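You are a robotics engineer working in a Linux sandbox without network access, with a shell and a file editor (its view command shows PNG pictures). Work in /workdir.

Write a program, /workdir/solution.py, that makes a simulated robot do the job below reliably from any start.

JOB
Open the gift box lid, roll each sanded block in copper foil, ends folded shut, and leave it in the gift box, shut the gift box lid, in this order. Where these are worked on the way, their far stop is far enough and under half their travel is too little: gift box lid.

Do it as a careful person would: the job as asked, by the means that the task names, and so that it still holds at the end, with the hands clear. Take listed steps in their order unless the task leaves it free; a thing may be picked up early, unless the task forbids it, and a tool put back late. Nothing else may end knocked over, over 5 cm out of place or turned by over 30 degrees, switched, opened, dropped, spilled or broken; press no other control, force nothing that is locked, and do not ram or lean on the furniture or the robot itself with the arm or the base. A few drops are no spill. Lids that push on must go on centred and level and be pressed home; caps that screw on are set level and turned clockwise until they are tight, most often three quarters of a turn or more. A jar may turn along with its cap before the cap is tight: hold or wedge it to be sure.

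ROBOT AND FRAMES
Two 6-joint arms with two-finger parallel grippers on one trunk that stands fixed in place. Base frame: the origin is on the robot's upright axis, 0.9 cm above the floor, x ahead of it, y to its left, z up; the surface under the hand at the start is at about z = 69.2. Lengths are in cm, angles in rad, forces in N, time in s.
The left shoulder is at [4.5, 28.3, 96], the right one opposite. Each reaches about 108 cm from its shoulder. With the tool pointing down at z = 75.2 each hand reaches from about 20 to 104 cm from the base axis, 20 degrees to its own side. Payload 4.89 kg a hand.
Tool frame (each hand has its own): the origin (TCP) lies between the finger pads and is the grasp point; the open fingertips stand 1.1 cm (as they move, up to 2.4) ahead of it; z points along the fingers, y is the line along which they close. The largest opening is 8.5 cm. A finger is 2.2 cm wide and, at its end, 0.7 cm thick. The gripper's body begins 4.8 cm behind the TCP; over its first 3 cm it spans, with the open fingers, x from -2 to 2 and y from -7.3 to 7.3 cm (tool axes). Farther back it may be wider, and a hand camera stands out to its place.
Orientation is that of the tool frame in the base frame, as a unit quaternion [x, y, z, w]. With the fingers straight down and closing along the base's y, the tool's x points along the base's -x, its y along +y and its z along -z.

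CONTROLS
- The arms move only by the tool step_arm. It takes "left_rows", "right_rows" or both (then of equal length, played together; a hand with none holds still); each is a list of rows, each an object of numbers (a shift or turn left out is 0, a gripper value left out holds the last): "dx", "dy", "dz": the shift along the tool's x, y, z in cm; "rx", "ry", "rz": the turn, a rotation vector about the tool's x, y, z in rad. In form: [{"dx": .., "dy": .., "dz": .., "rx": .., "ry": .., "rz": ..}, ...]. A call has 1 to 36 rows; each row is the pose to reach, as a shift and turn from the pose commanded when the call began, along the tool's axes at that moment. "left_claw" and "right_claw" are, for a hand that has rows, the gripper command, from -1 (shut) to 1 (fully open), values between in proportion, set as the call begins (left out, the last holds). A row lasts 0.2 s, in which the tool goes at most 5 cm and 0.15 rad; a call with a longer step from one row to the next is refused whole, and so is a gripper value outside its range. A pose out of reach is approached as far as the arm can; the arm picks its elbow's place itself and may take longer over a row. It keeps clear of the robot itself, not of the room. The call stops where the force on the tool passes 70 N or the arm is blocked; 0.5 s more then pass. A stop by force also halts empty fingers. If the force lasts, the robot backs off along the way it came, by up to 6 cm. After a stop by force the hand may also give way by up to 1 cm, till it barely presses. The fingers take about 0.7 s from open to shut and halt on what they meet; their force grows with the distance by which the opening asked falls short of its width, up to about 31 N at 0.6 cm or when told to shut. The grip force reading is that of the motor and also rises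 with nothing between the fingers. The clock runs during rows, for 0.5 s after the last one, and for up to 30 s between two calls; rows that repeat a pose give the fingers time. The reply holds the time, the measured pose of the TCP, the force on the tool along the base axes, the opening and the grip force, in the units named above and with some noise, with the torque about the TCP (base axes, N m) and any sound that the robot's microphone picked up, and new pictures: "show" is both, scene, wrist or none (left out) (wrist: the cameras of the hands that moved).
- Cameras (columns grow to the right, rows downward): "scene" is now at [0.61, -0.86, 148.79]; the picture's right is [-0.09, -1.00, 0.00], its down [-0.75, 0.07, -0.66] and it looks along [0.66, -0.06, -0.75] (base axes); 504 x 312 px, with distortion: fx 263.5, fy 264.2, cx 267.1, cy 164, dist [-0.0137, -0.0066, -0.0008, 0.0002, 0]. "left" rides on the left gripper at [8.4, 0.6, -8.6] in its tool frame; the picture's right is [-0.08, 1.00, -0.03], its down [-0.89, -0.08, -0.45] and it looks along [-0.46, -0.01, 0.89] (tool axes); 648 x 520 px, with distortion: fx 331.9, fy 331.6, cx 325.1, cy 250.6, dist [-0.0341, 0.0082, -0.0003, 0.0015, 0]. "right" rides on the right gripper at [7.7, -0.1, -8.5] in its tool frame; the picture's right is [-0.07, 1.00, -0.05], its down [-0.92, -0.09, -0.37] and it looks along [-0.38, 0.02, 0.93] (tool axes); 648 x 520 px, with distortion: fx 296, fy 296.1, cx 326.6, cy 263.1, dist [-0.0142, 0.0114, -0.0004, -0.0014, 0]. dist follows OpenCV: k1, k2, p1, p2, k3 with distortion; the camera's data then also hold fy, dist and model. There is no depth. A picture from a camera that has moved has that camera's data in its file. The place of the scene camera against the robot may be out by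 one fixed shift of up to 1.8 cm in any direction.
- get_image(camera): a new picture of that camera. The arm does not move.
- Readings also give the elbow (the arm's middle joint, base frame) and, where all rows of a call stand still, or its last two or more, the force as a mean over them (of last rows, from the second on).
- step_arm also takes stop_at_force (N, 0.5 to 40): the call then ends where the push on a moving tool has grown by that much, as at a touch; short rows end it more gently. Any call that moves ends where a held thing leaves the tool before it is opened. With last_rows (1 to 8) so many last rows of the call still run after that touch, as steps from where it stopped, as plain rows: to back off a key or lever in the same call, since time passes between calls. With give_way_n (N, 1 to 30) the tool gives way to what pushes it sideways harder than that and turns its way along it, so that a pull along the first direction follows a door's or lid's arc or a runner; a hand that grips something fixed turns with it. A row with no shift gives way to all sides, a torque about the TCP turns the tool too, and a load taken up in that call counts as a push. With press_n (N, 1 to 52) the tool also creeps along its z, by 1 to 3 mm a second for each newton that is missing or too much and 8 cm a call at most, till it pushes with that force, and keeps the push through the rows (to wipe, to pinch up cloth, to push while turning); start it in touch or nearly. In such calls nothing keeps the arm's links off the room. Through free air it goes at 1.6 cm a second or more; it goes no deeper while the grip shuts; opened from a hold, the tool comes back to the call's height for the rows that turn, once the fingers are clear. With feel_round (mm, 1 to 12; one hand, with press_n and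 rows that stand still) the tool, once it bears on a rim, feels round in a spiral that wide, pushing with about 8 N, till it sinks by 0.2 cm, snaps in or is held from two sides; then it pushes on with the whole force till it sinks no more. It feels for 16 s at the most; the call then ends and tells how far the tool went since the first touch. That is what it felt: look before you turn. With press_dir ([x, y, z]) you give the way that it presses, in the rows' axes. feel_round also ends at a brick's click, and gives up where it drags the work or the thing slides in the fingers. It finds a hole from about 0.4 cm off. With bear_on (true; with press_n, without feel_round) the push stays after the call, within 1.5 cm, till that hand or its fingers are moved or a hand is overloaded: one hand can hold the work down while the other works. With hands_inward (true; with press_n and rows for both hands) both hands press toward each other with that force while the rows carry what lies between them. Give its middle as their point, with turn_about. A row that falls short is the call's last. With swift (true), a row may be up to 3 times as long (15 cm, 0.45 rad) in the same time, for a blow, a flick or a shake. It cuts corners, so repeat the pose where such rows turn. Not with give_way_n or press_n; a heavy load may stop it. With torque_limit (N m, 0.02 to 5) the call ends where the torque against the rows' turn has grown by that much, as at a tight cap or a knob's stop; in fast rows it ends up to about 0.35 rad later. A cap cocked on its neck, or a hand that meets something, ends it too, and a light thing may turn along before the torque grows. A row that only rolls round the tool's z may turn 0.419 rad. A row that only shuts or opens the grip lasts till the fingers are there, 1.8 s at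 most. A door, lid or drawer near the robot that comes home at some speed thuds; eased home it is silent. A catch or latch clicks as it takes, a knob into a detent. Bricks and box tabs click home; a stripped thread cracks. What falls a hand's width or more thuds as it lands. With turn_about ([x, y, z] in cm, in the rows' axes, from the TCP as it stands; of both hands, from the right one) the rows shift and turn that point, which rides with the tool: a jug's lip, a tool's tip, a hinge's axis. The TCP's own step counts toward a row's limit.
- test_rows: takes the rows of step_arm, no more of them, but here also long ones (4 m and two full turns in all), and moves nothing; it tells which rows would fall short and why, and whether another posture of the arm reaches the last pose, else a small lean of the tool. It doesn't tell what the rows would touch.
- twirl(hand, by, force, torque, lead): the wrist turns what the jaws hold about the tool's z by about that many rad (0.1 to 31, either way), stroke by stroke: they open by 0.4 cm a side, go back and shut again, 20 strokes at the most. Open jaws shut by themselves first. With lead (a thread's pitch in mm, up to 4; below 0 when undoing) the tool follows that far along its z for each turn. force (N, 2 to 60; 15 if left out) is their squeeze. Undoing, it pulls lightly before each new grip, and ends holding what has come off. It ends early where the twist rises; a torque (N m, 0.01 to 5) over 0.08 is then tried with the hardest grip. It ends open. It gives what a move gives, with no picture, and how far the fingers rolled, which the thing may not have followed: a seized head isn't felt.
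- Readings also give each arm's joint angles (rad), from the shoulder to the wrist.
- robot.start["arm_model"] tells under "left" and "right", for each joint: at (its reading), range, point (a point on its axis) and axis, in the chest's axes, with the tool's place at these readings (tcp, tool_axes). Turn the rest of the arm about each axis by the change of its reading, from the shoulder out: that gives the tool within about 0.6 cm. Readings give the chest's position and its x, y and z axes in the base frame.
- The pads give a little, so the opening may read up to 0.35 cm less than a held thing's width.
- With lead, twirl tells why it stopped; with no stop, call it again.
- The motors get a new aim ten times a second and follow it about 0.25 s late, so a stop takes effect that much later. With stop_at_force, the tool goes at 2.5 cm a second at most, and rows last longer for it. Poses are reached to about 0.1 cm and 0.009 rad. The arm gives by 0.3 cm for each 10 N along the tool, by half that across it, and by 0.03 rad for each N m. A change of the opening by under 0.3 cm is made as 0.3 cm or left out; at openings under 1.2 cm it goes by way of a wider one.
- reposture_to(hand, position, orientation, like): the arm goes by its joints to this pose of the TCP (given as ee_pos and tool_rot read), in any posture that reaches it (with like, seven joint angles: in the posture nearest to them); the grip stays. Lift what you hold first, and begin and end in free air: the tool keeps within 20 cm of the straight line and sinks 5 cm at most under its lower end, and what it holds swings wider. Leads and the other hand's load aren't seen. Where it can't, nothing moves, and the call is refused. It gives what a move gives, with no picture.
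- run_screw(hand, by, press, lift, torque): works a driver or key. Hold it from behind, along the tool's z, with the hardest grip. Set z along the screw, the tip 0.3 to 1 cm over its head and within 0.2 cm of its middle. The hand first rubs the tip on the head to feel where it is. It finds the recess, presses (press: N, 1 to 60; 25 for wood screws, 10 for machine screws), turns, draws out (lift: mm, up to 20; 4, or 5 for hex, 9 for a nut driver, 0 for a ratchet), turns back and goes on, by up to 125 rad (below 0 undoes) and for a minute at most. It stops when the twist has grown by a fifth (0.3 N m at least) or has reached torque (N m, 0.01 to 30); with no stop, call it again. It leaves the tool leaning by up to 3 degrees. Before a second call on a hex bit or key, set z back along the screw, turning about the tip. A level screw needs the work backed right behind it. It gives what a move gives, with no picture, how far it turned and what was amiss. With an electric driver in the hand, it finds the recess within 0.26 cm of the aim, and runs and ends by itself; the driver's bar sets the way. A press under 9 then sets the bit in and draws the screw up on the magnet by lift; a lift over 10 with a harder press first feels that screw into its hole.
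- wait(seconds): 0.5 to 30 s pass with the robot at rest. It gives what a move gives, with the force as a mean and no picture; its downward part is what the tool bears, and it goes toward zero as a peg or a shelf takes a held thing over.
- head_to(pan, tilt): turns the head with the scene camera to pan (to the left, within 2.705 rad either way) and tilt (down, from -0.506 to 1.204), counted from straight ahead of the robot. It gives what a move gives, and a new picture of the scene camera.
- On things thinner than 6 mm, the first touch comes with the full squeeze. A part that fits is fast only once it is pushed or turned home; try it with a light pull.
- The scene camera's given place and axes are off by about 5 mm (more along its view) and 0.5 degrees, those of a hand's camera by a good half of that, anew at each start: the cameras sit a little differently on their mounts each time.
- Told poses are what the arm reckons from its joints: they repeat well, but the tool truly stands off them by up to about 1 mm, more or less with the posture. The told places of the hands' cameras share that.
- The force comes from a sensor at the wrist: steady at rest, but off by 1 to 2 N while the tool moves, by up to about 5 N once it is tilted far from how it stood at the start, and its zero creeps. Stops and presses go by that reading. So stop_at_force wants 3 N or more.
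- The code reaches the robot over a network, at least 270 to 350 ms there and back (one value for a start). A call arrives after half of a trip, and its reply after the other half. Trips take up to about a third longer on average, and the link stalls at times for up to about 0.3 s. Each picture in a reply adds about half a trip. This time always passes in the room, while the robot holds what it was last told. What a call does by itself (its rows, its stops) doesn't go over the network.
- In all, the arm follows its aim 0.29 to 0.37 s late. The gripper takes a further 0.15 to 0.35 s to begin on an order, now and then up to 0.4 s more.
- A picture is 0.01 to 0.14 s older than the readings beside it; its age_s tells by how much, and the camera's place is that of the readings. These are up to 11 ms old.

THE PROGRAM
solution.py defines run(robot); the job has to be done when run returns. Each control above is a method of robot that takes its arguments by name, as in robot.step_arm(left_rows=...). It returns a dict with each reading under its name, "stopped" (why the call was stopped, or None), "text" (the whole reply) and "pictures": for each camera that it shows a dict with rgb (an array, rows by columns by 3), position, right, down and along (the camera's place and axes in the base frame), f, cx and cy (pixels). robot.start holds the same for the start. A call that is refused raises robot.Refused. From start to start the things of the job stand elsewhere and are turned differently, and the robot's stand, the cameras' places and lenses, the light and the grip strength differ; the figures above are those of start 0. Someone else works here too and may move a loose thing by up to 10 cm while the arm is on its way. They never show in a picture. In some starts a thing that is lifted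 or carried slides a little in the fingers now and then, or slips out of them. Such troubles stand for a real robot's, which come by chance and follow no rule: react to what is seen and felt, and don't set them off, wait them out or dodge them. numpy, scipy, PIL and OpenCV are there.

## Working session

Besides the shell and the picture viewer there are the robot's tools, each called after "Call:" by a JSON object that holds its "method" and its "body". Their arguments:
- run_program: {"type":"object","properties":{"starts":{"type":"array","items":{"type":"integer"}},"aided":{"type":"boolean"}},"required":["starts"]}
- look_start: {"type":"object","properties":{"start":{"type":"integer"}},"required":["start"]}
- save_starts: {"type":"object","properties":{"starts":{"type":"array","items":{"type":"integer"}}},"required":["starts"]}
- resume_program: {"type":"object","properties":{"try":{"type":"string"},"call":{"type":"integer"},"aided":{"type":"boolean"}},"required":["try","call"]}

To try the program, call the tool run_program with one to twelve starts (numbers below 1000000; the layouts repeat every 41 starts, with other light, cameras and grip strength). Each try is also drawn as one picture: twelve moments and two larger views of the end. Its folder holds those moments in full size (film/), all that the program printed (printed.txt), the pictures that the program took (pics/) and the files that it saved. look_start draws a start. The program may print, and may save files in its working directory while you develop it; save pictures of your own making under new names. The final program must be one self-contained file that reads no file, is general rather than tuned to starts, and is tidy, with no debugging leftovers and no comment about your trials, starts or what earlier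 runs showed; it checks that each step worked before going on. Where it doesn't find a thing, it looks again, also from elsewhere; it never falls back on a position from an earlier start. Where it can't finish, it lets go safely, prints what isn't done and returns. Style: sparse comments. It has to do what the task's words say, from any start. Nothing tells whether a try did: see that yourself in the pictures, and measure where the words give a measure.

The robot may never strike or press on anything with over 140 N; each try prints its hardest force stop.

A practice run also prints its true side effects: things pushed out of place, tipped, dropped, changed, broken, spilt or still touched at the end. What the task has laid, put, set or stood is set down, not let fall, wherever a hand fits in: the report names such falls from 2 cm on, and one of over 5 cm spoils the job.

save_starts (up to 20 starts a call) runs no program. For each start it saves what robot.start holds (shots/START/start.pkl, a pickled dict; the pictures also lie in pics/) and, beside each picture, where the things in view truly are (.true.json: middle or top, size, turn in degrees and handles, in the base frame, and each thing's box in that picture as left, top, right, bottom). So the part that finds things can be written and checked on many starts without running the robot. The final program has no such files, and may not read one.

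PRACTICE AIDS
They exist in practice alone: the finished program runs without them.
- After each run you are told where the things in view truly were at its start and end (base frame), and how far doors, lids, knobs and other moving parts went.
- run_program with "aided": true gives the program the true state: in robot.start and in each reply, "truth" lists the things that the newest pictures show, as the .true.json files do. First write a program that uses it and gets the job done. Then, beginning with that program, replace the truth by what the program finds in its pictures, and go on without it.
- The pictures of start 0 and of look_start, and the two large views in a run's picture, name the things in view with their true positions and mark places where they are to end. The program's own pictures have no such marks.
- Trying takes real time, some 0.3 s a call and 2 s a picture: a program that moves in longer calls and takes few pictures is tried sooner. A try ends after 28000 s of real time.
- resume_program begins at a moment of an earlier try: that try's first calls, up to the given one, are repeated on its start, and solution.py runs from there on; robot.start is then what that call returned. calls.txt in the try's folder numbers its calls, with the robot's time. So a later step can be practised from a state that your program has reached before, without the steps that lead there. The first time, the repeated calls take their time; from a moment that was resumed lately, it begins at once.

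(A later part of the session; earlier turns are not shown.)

View /tmp/m.png

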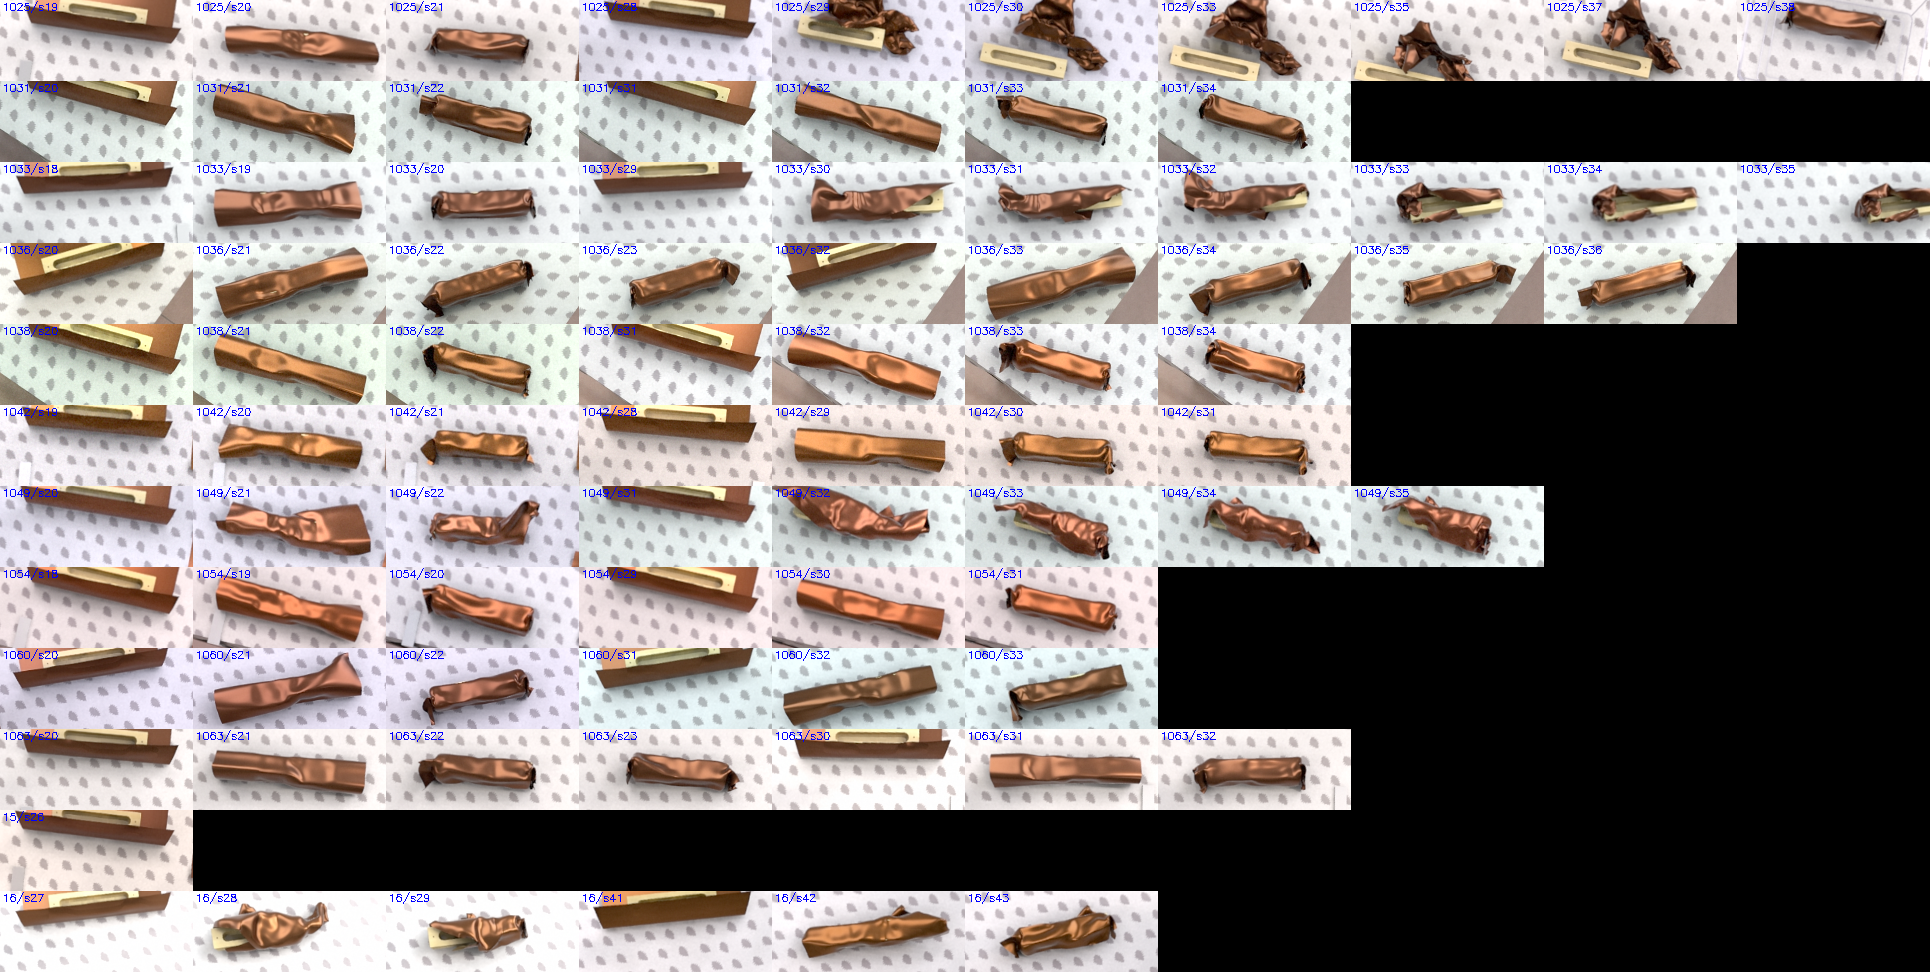

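```bash
cd /workdir && cat src/a_motion.py
```

```text
"""Opens the gift box, rolls each block in a sheet of foil, packs it and shuts the box."""
import contextlib
import itertools

import cv2
import numpy as np
from scipy import ndimage
from scipy.optimize import minimize
from scipy.spatial.transform import Rotation

X, Y, UP = np.eye(3)
QUARTER = np.pi / 2
WIDE = 8.5
PAD = np.array([1.1, 0.5])  # half section of the shut fingertips
CLEAR = 13.0                # travel height over the table


class Trouble(Exception):
    """A step did not work."""


# ---------------------------------------------------------------- geometry

def unit(v):
    return np.asarray(v, float) / np.linalg.norm(v)


def turn(axis, angle):
    return Rotation.from_rotvec(np.asarray(axis, float) * angle).as_matrix()


def wrapped(angle, period=2 * np.pi):
    return (angle + period / 2) % period - period / 2


def heading(v):
    return np.arctan2(v[1], v[0])


def steps(first, last, count):
    return np.linspace(first, last, count + 1)[1:]


class Pose:
    def __init__(self, p=(0, 0, 0), R=np.eye(3)):
        self.p, self.R = np.array(p, float), R

    def __mul__(self, other):
        return Pose(self.p + self.R @ other.p, self.R @ other.R)

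    def __add__(self, shift):
        return Pose(self.p + shift, self.R)

    def inverse(self):
        return Pose(-self.p @ self.R, self.R.T)

    def to_base(self, points):
        return np.asarray(points) @ self.R.T + self.p

    def to_own(self, points):
        return (np.asarray(points) - self.p) @ self.R

    def back(self, distance):
        return self + self.R[:, 2] * -distance

    def toward(self, other, share):
        twist = Rotation.from_matrix(self.R.T @ other.R).as_rotvec()
        return Pose(self.p + (other.p - self.p) * share, self.R @ turn(twist, share))

    def distance(self, other):
        return np.linalg.norm(self.p - other.p) + 10 * Rotation.from_matrix(self.R.T @ other.R).magnitude()

    @property
    def yaw(self):
        return heading(self.R[:, 0])


def level(p, yaw):
    return Pose(p, turn(UP, yaw))


def aim(along, camera):
    """Tool axes with the fingers along one direction and the camera toward another."""
    z = unit(along)
    x = unit(camera - z * (camera @ z))
    return np.column_stack([x, np.cross(z, x), z])


def leaning(side, outward, forward=0.0):
    """Tool axes with the camera toward +-y, tilted out to that side and then forward."""
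    return turn(Y, forward) @ aim(-UP - Y * side * np.tan(outward), Y * side)


def tip(opening=0.0):
    """How far the fingertips stand ahead of the TCP."""
    return np.sqrt(5.75 ** 2 - (opening / 2 - 0.55) ** 2) - 3.3


def fingertip(point, R, facing=-UP):
    """Pose in which the shut fingertips meet a surface at this point."""
    corner = PAD * np.clip(20 * (facing @ R)[:2], -1, 1)
    return Pose(point - R @ [*corner, tip()], R)


def outside(points, pose, low, high):
    """Least level distance of points from a rectangle, negative within it."""
    own = pose.to_own(points)[..., :2]
    over = np.maximum(np.subtract(low, own), own - high)
    return (np.linalg.norm(np.maximum(over, 0), axis=-1) + np.minimum(over.max(-1), 0)).min()


def inside(points, polygon):
    """Least level distance of points from a polygon's rim, negative outside it."""
    return min(cv2.pointPolygonTest(np.float32(polygon), (float(x), float(y)), True) for x, y, _ in points)


# ---------------------------------------------------------------- arms

class Arm:
    def __init__(self, rig, name, side):
        self.rig, self.name, self.side = rig, name, side
        start = rig.robot.start
        model = start["arm_model"][name]
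        joints, across = np.array(model["point"]), unit(model["axis"][1])
        links = np.linalg.norm(np.cross(np.diff(joints[[1, 3, 4]], axis=0), across), axis=1)
        hand = model["tcp"] - joints[5]
        self.shoulder = joints[0] + start["chest position"]
        self.offset = (joints[5] - joints[0]) @ across
        self.length = links.sum()
        self.wrist = abs(hand @ model["axis"][5])
        self.hand = hand @ model["tool_axes"][2]
        self.read(start)
        self.goal, self.grip = self.pose, WIDE

    def read(self, reply):
        axes = Rotation.from_quat(reply[self.name + "_tool_rot"]).as_matrix()
        self.pose = Pose(reply[self.name + "_ee_pos"], axes)
        self.force = np.array(reply[self.name + "_force"])
        self.opening = reply[self.name + "_gripper_width"]

    @property
    def loaded(self):
        return self.grip == 0 and self.opening > 1.2

    def posture(self, pose):
        """Wrist roll at this pose, and the least room left to any limit (about cm)."""
        centre = pose.back(self.hand).p - self.shoulder
        swing = heading(centre) - np.arcsin(np.clip(self.offset / np.hypot(*centre[:2]), -1, 1))
        across = np.array([-np.sin(swing), np.cos(swing), 0])
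        link = np.cross(pose.R[:, 2], across)
        forearm_end = centre - unit(link) * self.wrist - across * self.offset
        roll = np.arctan2(link @ pose.R[:, 1], -link @ pose.R[:, 0])
        height = min(centre[2], forearm_end[2]) + self.shoulder[2] - self.rig.table
        return roll, min(self.length - 0.5 - np.linalg.norm(forearm_end), 2 * (height - 7.5),
                         30 * (3.0 - abs(roll)), 30 * (np.linalg.norm(link) - 0.3))

    def room(self, *poses):
        return min(self.posture(pose)[1] for pose in poses)

    def swing(self, first, last):
        """Poses from one to another that keep the wrist roll within its range."""
        roll = self.posture(last)[0] - self.posture(first)[0]
        unrolled = last * level((0, 0, 0), -roll)
        return [first.toward(unrolled, s) * level((0, 0, 0), roll * s) for s in steps(0, 1, 4)]

    def above(self, pose, height):
        """The pose raised to a height over the table, or as near to it as the arm gets."""
        rise = max(0, self.rig.table + height - pose.p[2])
        while rise > 2 and self.room(pose + UP * rise) < min(0, self.room(pose)):
            rise -= 2
        return pose + UP * rise

    def route(self, target, height=CLEAR):
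        """Up, across at a safe height and down to the target."""
        first, last = self.above(self.goal, height), self.above(target, height)
        return [first, *self.swing(first, last), target]

    def rows(self, way, speed):
        """Splits a way into rows. A number in it stands for so many rows at rest."""
        poses = [self.goal]
        for target in way:
            last = poses[-1]
            if isinstance(target, int):
                poses += [last] * target
                continue
            angle = Rotation.from_matrix(last.R.T @ target.R).magnitude()
            count = int(np.ceil(max(np.linalg.norm(target.p - last.p) / speed, angle / 0.14) - 1e-3))
            poses += [last.toward(target, s) for s in steps(0, 1, count)]
        return poses[1:] or poses

    def move(self, *way, grip=None, **options):
        return self.rig.move({self: way}, {self: grip}, **options)

    def travel(self, target, height=CLEAR, grip=None):
        """Goes to the target while the other arm makes way."""
        other = self.rig.other(self)
        ways = {self: self.route(target, height)}
        limit = max(other.side * pose.p[1] for pose in (target, target.back(self.hand))) + 24
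        nearest = min(other.side * pose.p[1] for pose in (other.goal, other.goal.back(self.hand)))
        if nearest < limit - 1:
            spot = np.clip(other.goal.p[0], 48, 60), other.side * max(limit, 22), self.rig.table + height + 4
            ways[other] = other.route(Pose(spot, leaning(other.side, 0)), height)
            ways[self].insert(1, min(int((limit - nearest) / 3), 8))
        self.rig.move(ways, {self: grip})

    def touch(self, direction, depth, force=3.0):
        """Creeps along a direction and tells whether something was met."""
        return bool(self.move(self.goal + direction * depth, speed=0.12, stop_at_force=force))

    def press(self, force):
        self.move(8, press_n=force, bear_on=True, press_dir=(-UP @ self.goal.R).tolist())

    def ease_off(self):
        self.move(self.goal + UP * 6, speed=0.8)
        self.goal = self.pose


class Rig:
    def __init__(self, robot):
        self.robot = robot
        self.table = 69.5
        self.arms = self.left, self.right = Arm(self, "left", 1), Arm(self, "right", -1)

    def other(self, arm):
        return self.right if arm is self.left else self.left

    def nearer(self, point):
        return self.left if point[1] > 0 else self.right

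    def move(self, ways, grips={}, speed=4.5, **options):
        """Plays the arms' ways together. Returns the reason of a stop that was asked for."""
        poses = {arm: arm.rows(way, speed) for arm, way in ways.items()}
        count = max(map(len, poses.values()))
        poses = {arm: way + way[-1:] * (count - len(way)) for arm, way in poses.items()}
        done = halts = 0
        while done < count:
            parts = {arm: way[done:done + 36] for arm, way in poses.items()}
            stopped = self.step(parts, grips, options)
            if not stopped:
                done += 36
            elif "left the tool" in stopped and halts < 4:
                # Foil that slips off a finger ends the call too; the grip is checked later on.
                halts += 1
                done += int(np.argmin(sum(np.array([pose.distance(arm.goal) for pose in part])
                                          for arm, part in parts.items())))
                self.move({arm: [way[done]] for arm, way in poses.items()}, grips, speed)
            elif "stop_at_force" in options and "limit" not in stopped:
                return stopped
            else:
                raise Trouble(stopped)
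        return None

    def step(self, parts, grips, options):
        call = dict(options)
        for arm, part in parts.items():
            own = [arm.goal.inverse() * pose for pose in part]
            values = [[*pose.p, *Rotation.from_matrix(pose.R).as_rotvec()] for pose in own]
            call[arm.name + "_rows"] = [dict(zip(("dx", "dy", "dz", "rx", "ry", "rz"), map(float, row)))
                                        for row in values]
            if grips.get(arm) is not None:
                arm.grip = grips[arm]
                call[arm.name + "_claw"] = float(np.clip(2 * arm.grip / WIDE - 1, -1, 1))
        try:
            reply = self.robot.step_arm(**call)
        except self.robot.Refused as refusal:
            raise Trouble(str(refusal)) from refusal
        for arm in self.arms:
            arm.read(reply)
        short = [arm for arm, part in parts.items()
                 if arm.name + " hand out of reach" in reply["text"] and arm.pose.distance(part[-1]) > 1.5]
        for arm, part in parts.items():
            # Rows are relative, so the reckoned goal is drawn to the reading after each long free move.
            free = arm.goal.distance(part[-1]) > 5 and np.linalg.norm(arm.force) < 7
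            arm.goal = part[-1].toward(arm.pose, 1 if reply["stopped"] or arm in short else 0.7 * free)
        if short and not reply["stopped"]:
            raise Trouble("a pose is out of reach")
        return reply["stopped"]

    def both(self, way_of, grip=None, **options):
        return self.move({arm: way_of(arm) for arm in self.arms}, dict.fromkeys(self.arms, grip), **options)

    def withdraw(self):
        """Sets down what the hands hold, lets go and lifts them clear."""
        for arm in self.arms:
            with contextlib.suppress(Trouble):
                if arm.loaded:
                    arm.move(arm.goal + UP * (self.table + tip() - arm.goal.p[2]), speed=0.4, stop_at_force=6)
            with contextlib.suppress(Trouble):
                free = arm.goal.back(3)
                arm.move(3, free, arm.above(free, 20), speed=2.5, grip=arm.opening + 1.2 * (arm.opening > 0.1))
```

```bash
cd /workdir && cat src/d_wrap.py src/e_main.py
```

```text
# ---------------------------------------------------------------- wrapping
# Sheet and parcel frames: x is the way the block rolls, y runs along the block.

FLAP = 4.2       # foil left before the block
SPAN = 2.6       # each hand's distance from the middle of the block while rolling
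HOLD_LEAN = 0.6


def seat(sheet, width=2.6):
    return sheet.pose * Pose(X * (FLAP + (width - sheet.size[0]) / 2))


def across_grip(width, side, lean=0.0, along=0.0):
    """A grip across something that lies on the table, in its own frame."""
    return Pose((0, side * along, 0.3 + PAD[0] * abs(np.sin(lean))), leaning(side, lean)).back(tip(width))


def holds(arm, width):
    return -0.35 < arm.opening - width < 0.75


def roll_grip(arm, centre, angle, size, back=0.0, out=0.0):
    width, height = size
    pose = Pose(centre + Y * arm.side * (SPAN + out), leaning(arm.side, 0, angle))
    return pose.back(tip(width) - height / 2 + 0.2 + back)


def roll_plan(rig, frame):
    """How far to pull the block back and to skew the hands' swing, after the room this leaves."""
    best = None
    for pull, bias in ((0, 0), (2, 0), (4, 0), (5.5, 0), (5.5, -0.1), (5.5, -0.2)):
        place = frame * Pose(-X * pull)
        reach = min(arm.room(place * roll_grip(arm, (1.2, 0, 3.4), QUARTER / 2 + bias, (2.6, 1.8), 2.5))
                    for arm in rig.arms)
        option = min(reach, place.p[0] - 48, 17 - abs(place.p[1]), 30 * (0.32 - abs(place.yaw))), pull, bias
        best = max(best or option, option)
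        if reach > 1:
            break
    return best


def station(rig, sheet, obstacles, top):
    """The nearest free place for the sheet where both hands can roll, after its cost."""
    half = sheet.size[:2] / 2
    yaw = np.clip(sheet.pose.yaw, -0.27, 0.27)
    shifts = sorted(itertools.product(range(0, 27, 2), range(-28, 29, 2)), key=np.linalg.norm)
    best = np.inf, sheet.pose
    for shift in shifts:
        cost = 0.1 * np.linalg.norm(shift) + any(shift)
        if cost >= best[0]:
            break
        moved = Thing(level(sheet.pose.to_base((*shift, 0)), yaw), sheet.size)
        room, _, bias = roll_plan(rig, seat(moved))
        free = min(outside(obstacles, sheet.pose.toward(moved.pose, s), -half, half) for s in steps(0, 1, 5))
        cost += (2 * max(0, 0.5 + 0.5 * any(shift) - room) - 6 * bias + 2 * max(0, 1 - free)
                 + 2 * max(0, -inside(moved.outline(), top)))
        if cost < best[0]:
            best = cost, moved.pose
    return best


def wrap_order(rig, sheets, blocks, top):
    """Pairs sheets with blocks, in the order that leaves each pair the most room."""
    options = []
    for order in itertools.product(itertools.permutations(sheets), itertools.permutations(blocks)):
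        pairs, jobs, total = list(zip(*order)), [], 0
        for done, (sheet, block) in enumerate(pairs, 1):
            later = [thing.outline() for pair in pairs[done:] for thing in pair]
            cost, place = station(rig, sheet, np.vstack([np.zeros(3), *later]), top)
            total += cost + 0.05 * np.linalg.norm(block.pose.p - sheet.pose.p)
            jobs.append((sheet, block, place))
        options.append((total, jobs))
    return min(options, key=lambda option: option[0])[1]


def transfer_plan(rig, thing, goal):
    """The hand that carries a block or parcel to the goal, with its poses at both ends."""
    options = []
    for arm, side, lean, yaw in itertools.product(rig.arms, (1, -1), (0, 0.3, -0.3, 0.6, -0.6), (0, np.pi)):
        grip = across_grip(thing.size[0], side, lean)
        first, last = thing.pose * grip, goal * level((0, 0, 0), yaw) * grip
        room = arm.room(first, last, first + UP * 9, last + UP * 9)
        handy = 0.01 * arm.side * (first.p[1] + last.p[1] + 3 * last.R[1, 0])
        options.append((min(room, 2) - abs(lean) + handy, arm, first, last))
    return max(options, key=lambda option: option[0])[1:]


def pick_up(arm, pose, width):
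    for spare in (2.6, 1.0):
        arm.travel(pose + UP * 3.5, CLEAR if spare > 1 else 0, grip=width + spare)
        arm.move(pose, speed=0.5, stop_at_force=8)
        if arm.pose.p[2] < pose.p[2] + 0.4:
            arm.move(pose, grip=0)
            break
    gripped = arm.loaded and abs(arm.opening - width) < 0.9
    if not gripped:
        arm.move(3, grip=width + 1.5)
    arm.move(arm.goal + UP * 1.5, arm.goal + UP * 4)
    return gripped and arm.loaded


def set_down(arm, pose):
    """Tells whether the load was still in the hand when it got there."""
    arm.travel(pose + UP * 6, 9)
    if arm.loaded:
        arm.move(pose + UP * 0.05, speed=0.5, stop_at_force=8)
    held = arm.loaded
    arm.move(3, arm.goal + UP * 1.5, arm.goal + UP * 8, grip=arm.opening + 1)
    return held


def transfer(rig, thing, goal):
    arm, first, last = transfer_plan(rig, thing, goal)
    return pick_up(arm, first, thing.size[0]) and set_down(arm, last)


def seated(block, sheet):
    off = seat(sheet, block.size[0]).inverse() * block.pose
    return abs(off.p[0]) < 0.5 and abs(off.p[1]) < 0.5 and abs(wrapped(off.yaw, np.pi)) < 0.05


def slide_sheet(rig, sheet, place):
    """Drags the sheet, with its block, under two fingertips."""
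    arm = rig.nearer(sheet.pose.p)
    fingers = Pose((3.3, 0, tip(6)), leaning(arm.side, 0))
    arm.travel(sheet.pose * fingers + UP * 0.7, grip=6)
    arm.touch(-UP, 1.4)
    arm.move(4, place * sheet.pose.inverse() * arm.goal, speed=1.0, press_n=9)
    arm.ease_off()


def raise_flap(rig, arm, sheet, block):
    """Lifts the near edge with the open fingers' sides and lays it over the block."""
    helper = rig.other(arm)
    width, _, height = block.size
    shoved = sheet.pose.R[:, 0] * 0.5
    edge = sheet.pose * Pose(-X * sheet.size[0] / 2) + shoved
    frame = level(block.pose.p + shoved, edge.yaw)
    flap = edge.to_own(frame.p)[0] - width / 2

    def fork(x, z):
        return edge * Pose((x - PAD[0], 0, z + tip(WIDE)), aim(-UP, -X))

    arm.travel(fork(-1.3, 0.6), grip=WIDE)
    arm.touch(-UP, 1.2)
    edge.p[2] = frame.p[2] = arm.pose.p[2] - tip(WIDE)
    arm.move(fork(-1.3, 0.02), fork(0, 0.02), speed=0.4)

    pin = edge * fingertip(X * 15, aim((-0.25, 0.5 * arm.side, -1), Y * helper.side))
    aside = edge.R[:, 1] * helper.side
    helper.move(*helper.route(pin + (UP + aside) * 6), pin + UP * 0.5, grip=0)
    helper.touch(-UP, 1.1, 4)
    helper.move(helper.goal + UP * -0.12)

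    radius = flap - 1
    arc = [(0.2 + 0.25 * a + radius * (1 - np.cos(a)), radius * np.sin(a) + 0.02) for a in np.linspace(0, 1.7, 16)]
    x, z = arc[-1]
    arc += [(x + (flap + 1.6 - x) * np.sin(a), height + 0.5 + (z - height - 0.5) * np.cos(a))
            for a in steps(0, QUARTER, 7)]
    x, z = arc[-1]
    arm.move(*(fork(*point) for point in (*arc, (x - 2, z + 1.2), (x - 2, 7))), speed=0.9)
    rig.move({helper: [pin + UP * 2, pin + UP * 12 + aside * 14], arm: [2, fork(x - 2, 9)]})
    return frame


class Roll:
    """A block that is turned hand over hand, so that it winds up its sheet."""

    def __init__(self, rig, frame, block):
        self.rig, self.frame, self.block = rig, frame, block
        self.holder = rig.nearer(frame.p)
        _, self.pull, self.bias = roll_plan(rig, frame)
        self.quarters = 0

    @property
    def size(self):
        return np.roll(self.block.size[[0, 2]], self.quarters)

    def grip(self, arm, centre, angle, *offsets):
        return self.frame * roll_grip(arm, centre, angle, np.roll(self.size, arm is not self.holder), *offsets)

    def wind(self, quarters):
        for _ in range(3):
            try:
                self.take()
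                self.turn_to(quarters)
                arm = self.holder
                arm.move(3, arm.goal + UP * 2, arm.goal + UP * 9, grip=self.size[0] + 1.5)
                return Thing(self.frame, (self.size[0] + 0.2, self.block.size[1], self.size[1] + 0.2))
            except Trouble:
                self.rig.withdraw()
        raise Trouble("the block cannot be rolled")

    def take(self):
        """Closes in from far apart, which also lays the foil against the block. The width tells which face is up."""
        arm = self.holder
        pose = self.frame * across_grip(self.size[0], arm.side, along=SPAN)
        arm.travel(pose + UP * 3, 9, grip=8)
        arm.move(pose, speed=1.5)
        arm.move(grip=0)
        self.quarters += int(np.argmin(abs(self.size + 0.1 - arm.opening)))
        self.check(arm, self.size[0])
        if self.pull:
            self.frame = self.frame * Pose(-X * self.pull)
            arm.move(pose + UP * 0.2, pose + UP * 0.2 + self.frame.R[:, 0] * -self.pull, speed=1.0)
            self.pull = 0

    def check(self, arm, width):
        if not holds(arm, width):
            raise Trouble("the block is not in the hand")

    def turn_to(self, quarters):
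        """Between two hand-overs the block dips to the table, which creases the foil."""
        first, last = self.bias - QUARTER / 2, self.bias + QUARTER / 2
        way = []
        while self.quarters < quarters:
            low, high = UP * (self.size[1] / 2 + 0.35), np.array([1.2, 0, 3.4 if self.quarters < 2 else 2.5])
            way += self.sweep(low, high, last)[1:]
            if self.quarters == 0:
                self.smooth_flap(way, self.frame * Pose(high, turn(Y, first)))
                way = []
            self.hand_over(way, high, first, last)
            low = UP * (self.size[1] / 2 + 0.35)
            if self.quarters > 2:
                way = self.sweep(low, high, first)[::-1]
            else:
                way = [self.grip(self.holder, high, angle) for angle in steps(first, 0, 7)]
                way += [self.grip(self.holder, low + (high - low) * s, 0) for s in (0.6, 0.25, 0)]
        self.holder.move(*way)
        self.check(self.holder, self.size[0])

    def sweep(self, low, high, angle):
        return [self.grip(self.holder, low + (high - low) * np.sin(QUARTER * s), angle * s)
                for s in np.linspace(0, 1, 7)]

    def smooth_flap(self, way, held):
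        """The free hand's fingers pass either side of the holding ones and wipe the flap onto the block."""
        arm = self.rig.other(self.holder)
        width, height = self.size

        def fork(back, out=0.0, gap=0.25):
            point = height / 2 + gap + PAD[0], arm.side * (out - 0.6), width / 2 + back + tip(WIDE)
            return held * Pose(point, aim(-UP, -X))

        nearing = [*arm.route(fork(5, 16), 0), fork(5, 8), fork(5, 3), fork(5), fork(2)]
        self.rig.move({self.holder: way, arm: nearing}, {arm: WIDE})
        arm.move(fork(-2.2), fork(-1, 0, 0.6), fork(6, 0, 0.6), speed=0.9)

    def hand_over(self, way, centre, first, last):
        giver, taker = self.holder, self.rig.other(self.holder)
        width, height = self.size
        if way:
            ready = taker.rows([self.grip(taker, centre + UP * 2, 0, 5, 14), self.grip(taker, centre, first, 5, 12)], 4)
        else:
            ready = taker.rows(taker.route(self.grip(taker, centre, first, 6, 8), 0), 4)
        nearing = [self.grip(taker, centre, first, *offsets)
                   for offsets in ((5, 8), (5, 4), (5, 1), (4.5, 0), (3.5, 0), (2.3, 0), (1.1, 0), (0, 0))]
        self.rig.move({giver: way, taker: [*ready, max(0, len(way) - len(ready)), *nearing]}, {taker: height + 3})
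        self.check(giver, width)
        taker.move(grip=0)
        self.check(taker, height)
        leaving = [self.grip(giver, centre, last, *offsets) for offsets in ((1, 0), (2.5, 0), (4, 3), (5, 7.5), (5, 12))]
        giver.move(4, *leaving, grip=width + 1.3)
        self.check(taker, height)
        self.holder = taker
        self.quarters += 1


def shut_end(rig, arm, parcel):
    """One hand folds its end of the tube while the other holds the block."""
    holder, width = rig.other(arm), parcel.size[0]
    pose = parcel.pose * across_grip(width, holder.side, 0.6, 1.5)
    holder.travel(pose.back(6), 9, grip=width + 2.6)
    holder.move(pose.back(3), pose.back(1), pose)
    holder.move(grip=0)
    if holds(holder, width) and not fold_end(arm, parcel):
        parcel.pose = parcel.pose * Pose(Y * arm.side)
    holder.move(3, pose.back(2), pose.back(8), grip=holder.opening + 1.5)


def fold_end(arm, parcel):
    """Pinches the open tube into a fin, folds the fin aside and presses it to the block's end."""
    end = parcel.pose * Pose(Y * arm.side * parcel.size[1] / 2)

    def fingers(out, z, angle=0.0, aside=0.0):
        return end * Pose((-aside, arm.side * out, tip() + z), turn(UP, arm.side * angle) @ leaning(arm.side, 0))

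    # The fingers grow longer as they shut.
    arm.move(*arm.route(fingers(2.2, 4), 9), *(fingers(2.2, z) for z in (4, 2, 0.3, -0.85)), grip=7.5)
    arm.move(fingers(2.2, 0.1), speed=0.25, grip=3)
    arm.move(grip=0)
    pinched = arm.opening < 1
    if pinched:
        arm.move(*(fingers(1.1 + 1.1 * np.cos(a) + 0.1 * a, 0.15, a, 1.2 * np.sin(a)) for a in steps(0, 1.6, 12)))
    free = arm.goal + end.R[:, 1] * arm.side * 0.3
    arm.move(free, 3, free + UP * 6, speed=1.5, grip=arm.opening + 0.8)
    if pinched:
        arm.move(*(fingers(4, z, QUARTER) for z in (6, 6, 3, 0.2)), grip=0)
        arm.move(fingers(0.85, 0.2, QUARTER), speed=0.5, stop_at_force=6)
        arm.move(*(fingers(*point, QUARTER) for point in ((1.5, 0.2), (2.3, 0.2), (3, 1), (3, 7))))
    return pinched


def slot(box, number):
    """Where a parcel is set down in the box: the first at the back, tilted to keep the hand off the wall."""
    x, tilt = ((3.0, -0.2), (-2.7, 0.1))[number % 2]
    return box * Pose((x, 0, 0.26 + 1.4 * abs(tilt)), turn(Y, tilt))


# ---------------------------------------------------------------- the job

def near(pose, goal, distance, angle):
    return np.hypot(*(pose.p - goal.p)[:2]) < distance and abs(wrapped(pose.yaw - goal.yaw)) < angle


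@contextlib.contextmanager
def attempt(rig):
    """A step whose outcome is looked at afterwards, whatever went wrong in it."""
    try:
        yield
    except Trouble:
        rig.withdraw()


def open_box(rig, eye, box, place):
    for _ in range(7):
        with attempt(rig):
            if box.state in (ON_BACK, ON_LID):
                shift = box.pose.to_own(place.p)[0]
                lay_down(rig, box.pose * Pose(X * shift), shift, box.state[0])
            elif not near(box.pose, place, 1.2, 0.13):
                carry_box(rig, box.pose, place)
            elif box.state != OPEN:
                open_lid(rig, box.pose)
        box = eye.find_box(place, box.pose)
        if box.state == OPEN and near(box.pose, place, 4, 0.35):
            return box
    raise Trouble("the lid does not open")


def make_ready(rig, eye, sheet, block, obstacles):
    """Lays the block on the sheet, and the sheet where it can be rolled."""
    slides, expected = 0, block.pose
    for _ in range(10):
        sheet = eye.find_sheet(sheet)
        block = eye.find_block(expected, block.pose)
        expected = block.pose
        _, place = station(rig, sheet, obstacles, eye.top)
        with attempt(rig):
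            if not seated(block, sheet):
                if transfer(rig, block, seat(sheet, block.size[0])):
                    expected = seat(sheet)
            elif slides < 2 and not near(sheet.pose, place, 1.2 + slides, 0.05):
                slides += 1
                slide_sheet(rig, sheet, place)
                sheet = Thing(place, sheet.size)
                expected = seat(sheet)
            else:
                return sheet, block
    raise Trouble("a block does not lie right on its sheet")


def roll_in(rig, eye, sheet, block, obstacles):
    for _ in range(3):
        sheet, block = make_ready(rig, eye, sheet, block, obstacles)
        frame = None
        with attempt(rig):
            frame = raise_flap(rig, rig.nearer(sheet.pose.p), sheet, block)
        if frame and eye.foil_at(frame * Pose(-X * (block.size[0] / 2 + 2.8)), (1.2, 16, 0)) < 0.5:
            return Roll(rig, frame, block).wind(4)
    raise Trouble("the edge of a sheet does not come up")


def shut_ends(rig, eye, parcel):
    seen = eye.find_foil(View.parcels, parcel)
    # The turns of foil can lie askew, so a small shift of the tube counts by half.
    parcel.pose = parcel.pose.toward(seen.pose, 0.5 if near(seen.pose, parcel.pose, 2, 0.15) else 1)
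    ends = rig.arms
    for _ in range(3):
        for arm in ends:
            with attempt(rig):
                shut_end(rig, arm, parcel)
        seen = eye.find_foil(View.parcels, parcel)
        if not near(seen.pose, parcel.pose, 2.5, 0.2):
            parcel.pose = seen.pose
        rim = parcel.pose.to_own(seen.outline())[:, 1]
        ends = [arm for arm in rig.arms if max(arm.side * rim) > parcel.size[1] / 2 + 2]
        if not ends:
            return
    raise Trouble("an end of the foil stays open")


def pack(rig, eye, parcel, box, number):
    empty = box = eye.find_box(box.pose)

    def loose(view):
        return [seen for seen in view.parcels() if all(seen.distance(slot(box.pose, n).p) > 2 for n in range(number))]

    for _ in range(4):
        arrived = False
        with attempt(rig):
            arrived = transfer(rig, parcel, slot(box.pose, number))
        box = eye.find_box(box.pose)
        within = box.filled > empty.filled + 0.06
        if arrived and within:
            break
        try:
            parcel.pose = eye.find(loose, [parcel.pose.p, box.pose.p]).pose
        except Trouble:
            break
    if not within:
        raise Trouble("a parcel is not in the box")
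    return box


def shut_box(rig, eye, box):
    front = box.pose.R[:, 0]
    for _ in range(6):
        pose = box.pose * level((0, 0, 0), np.pi * (box.pose.R[:, 0] @ front < 0))
        pressed = box.state != OPEN
        with attempt(rig):
            (press_lid if pressed else lower_lid)(rig, pose)
        box = eye.find_box(pose)
        if pressed and box.state == SHUT:
            return
    raise Trouble("the lid does not shut")


def run(robot):
    rig = Rig(robot)
    eye = Eye(rig)
    left_to_do = ["open the lid", "wrap the blocks and put them in the box", "shut the lid"]
    try:
        sheets, blocks, box = eye.survey()
        jobs = wrap_order(rig, sheets, blocks, eye.top)
        box = open_box(rig, eye, box, work_place(rig, box.pose, jobs, eye.top))
        left_to_do.pop(0)
        for number, (sheet, block, _) in enumerate(jobs):
            others = [box, *(thing for job in jobs[number + 1:] for thing in job[:2])]
            parcel = roll_in(rig, eye, sheet, block, np.vstack([thing.outline() for thing in others]))
            shut_ends(rig, eye, parcel)
            box = pack(rig, eye, parcel, box, number)
        left_to_do.pop(0)
        shut_box(rig, eye, box)
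    except Trouble as trouble:
        print(f"Stopped: {trouble}. Not done: {'; '.join(left_to_do)}.")
    finally:
        rig.withdraw()
```

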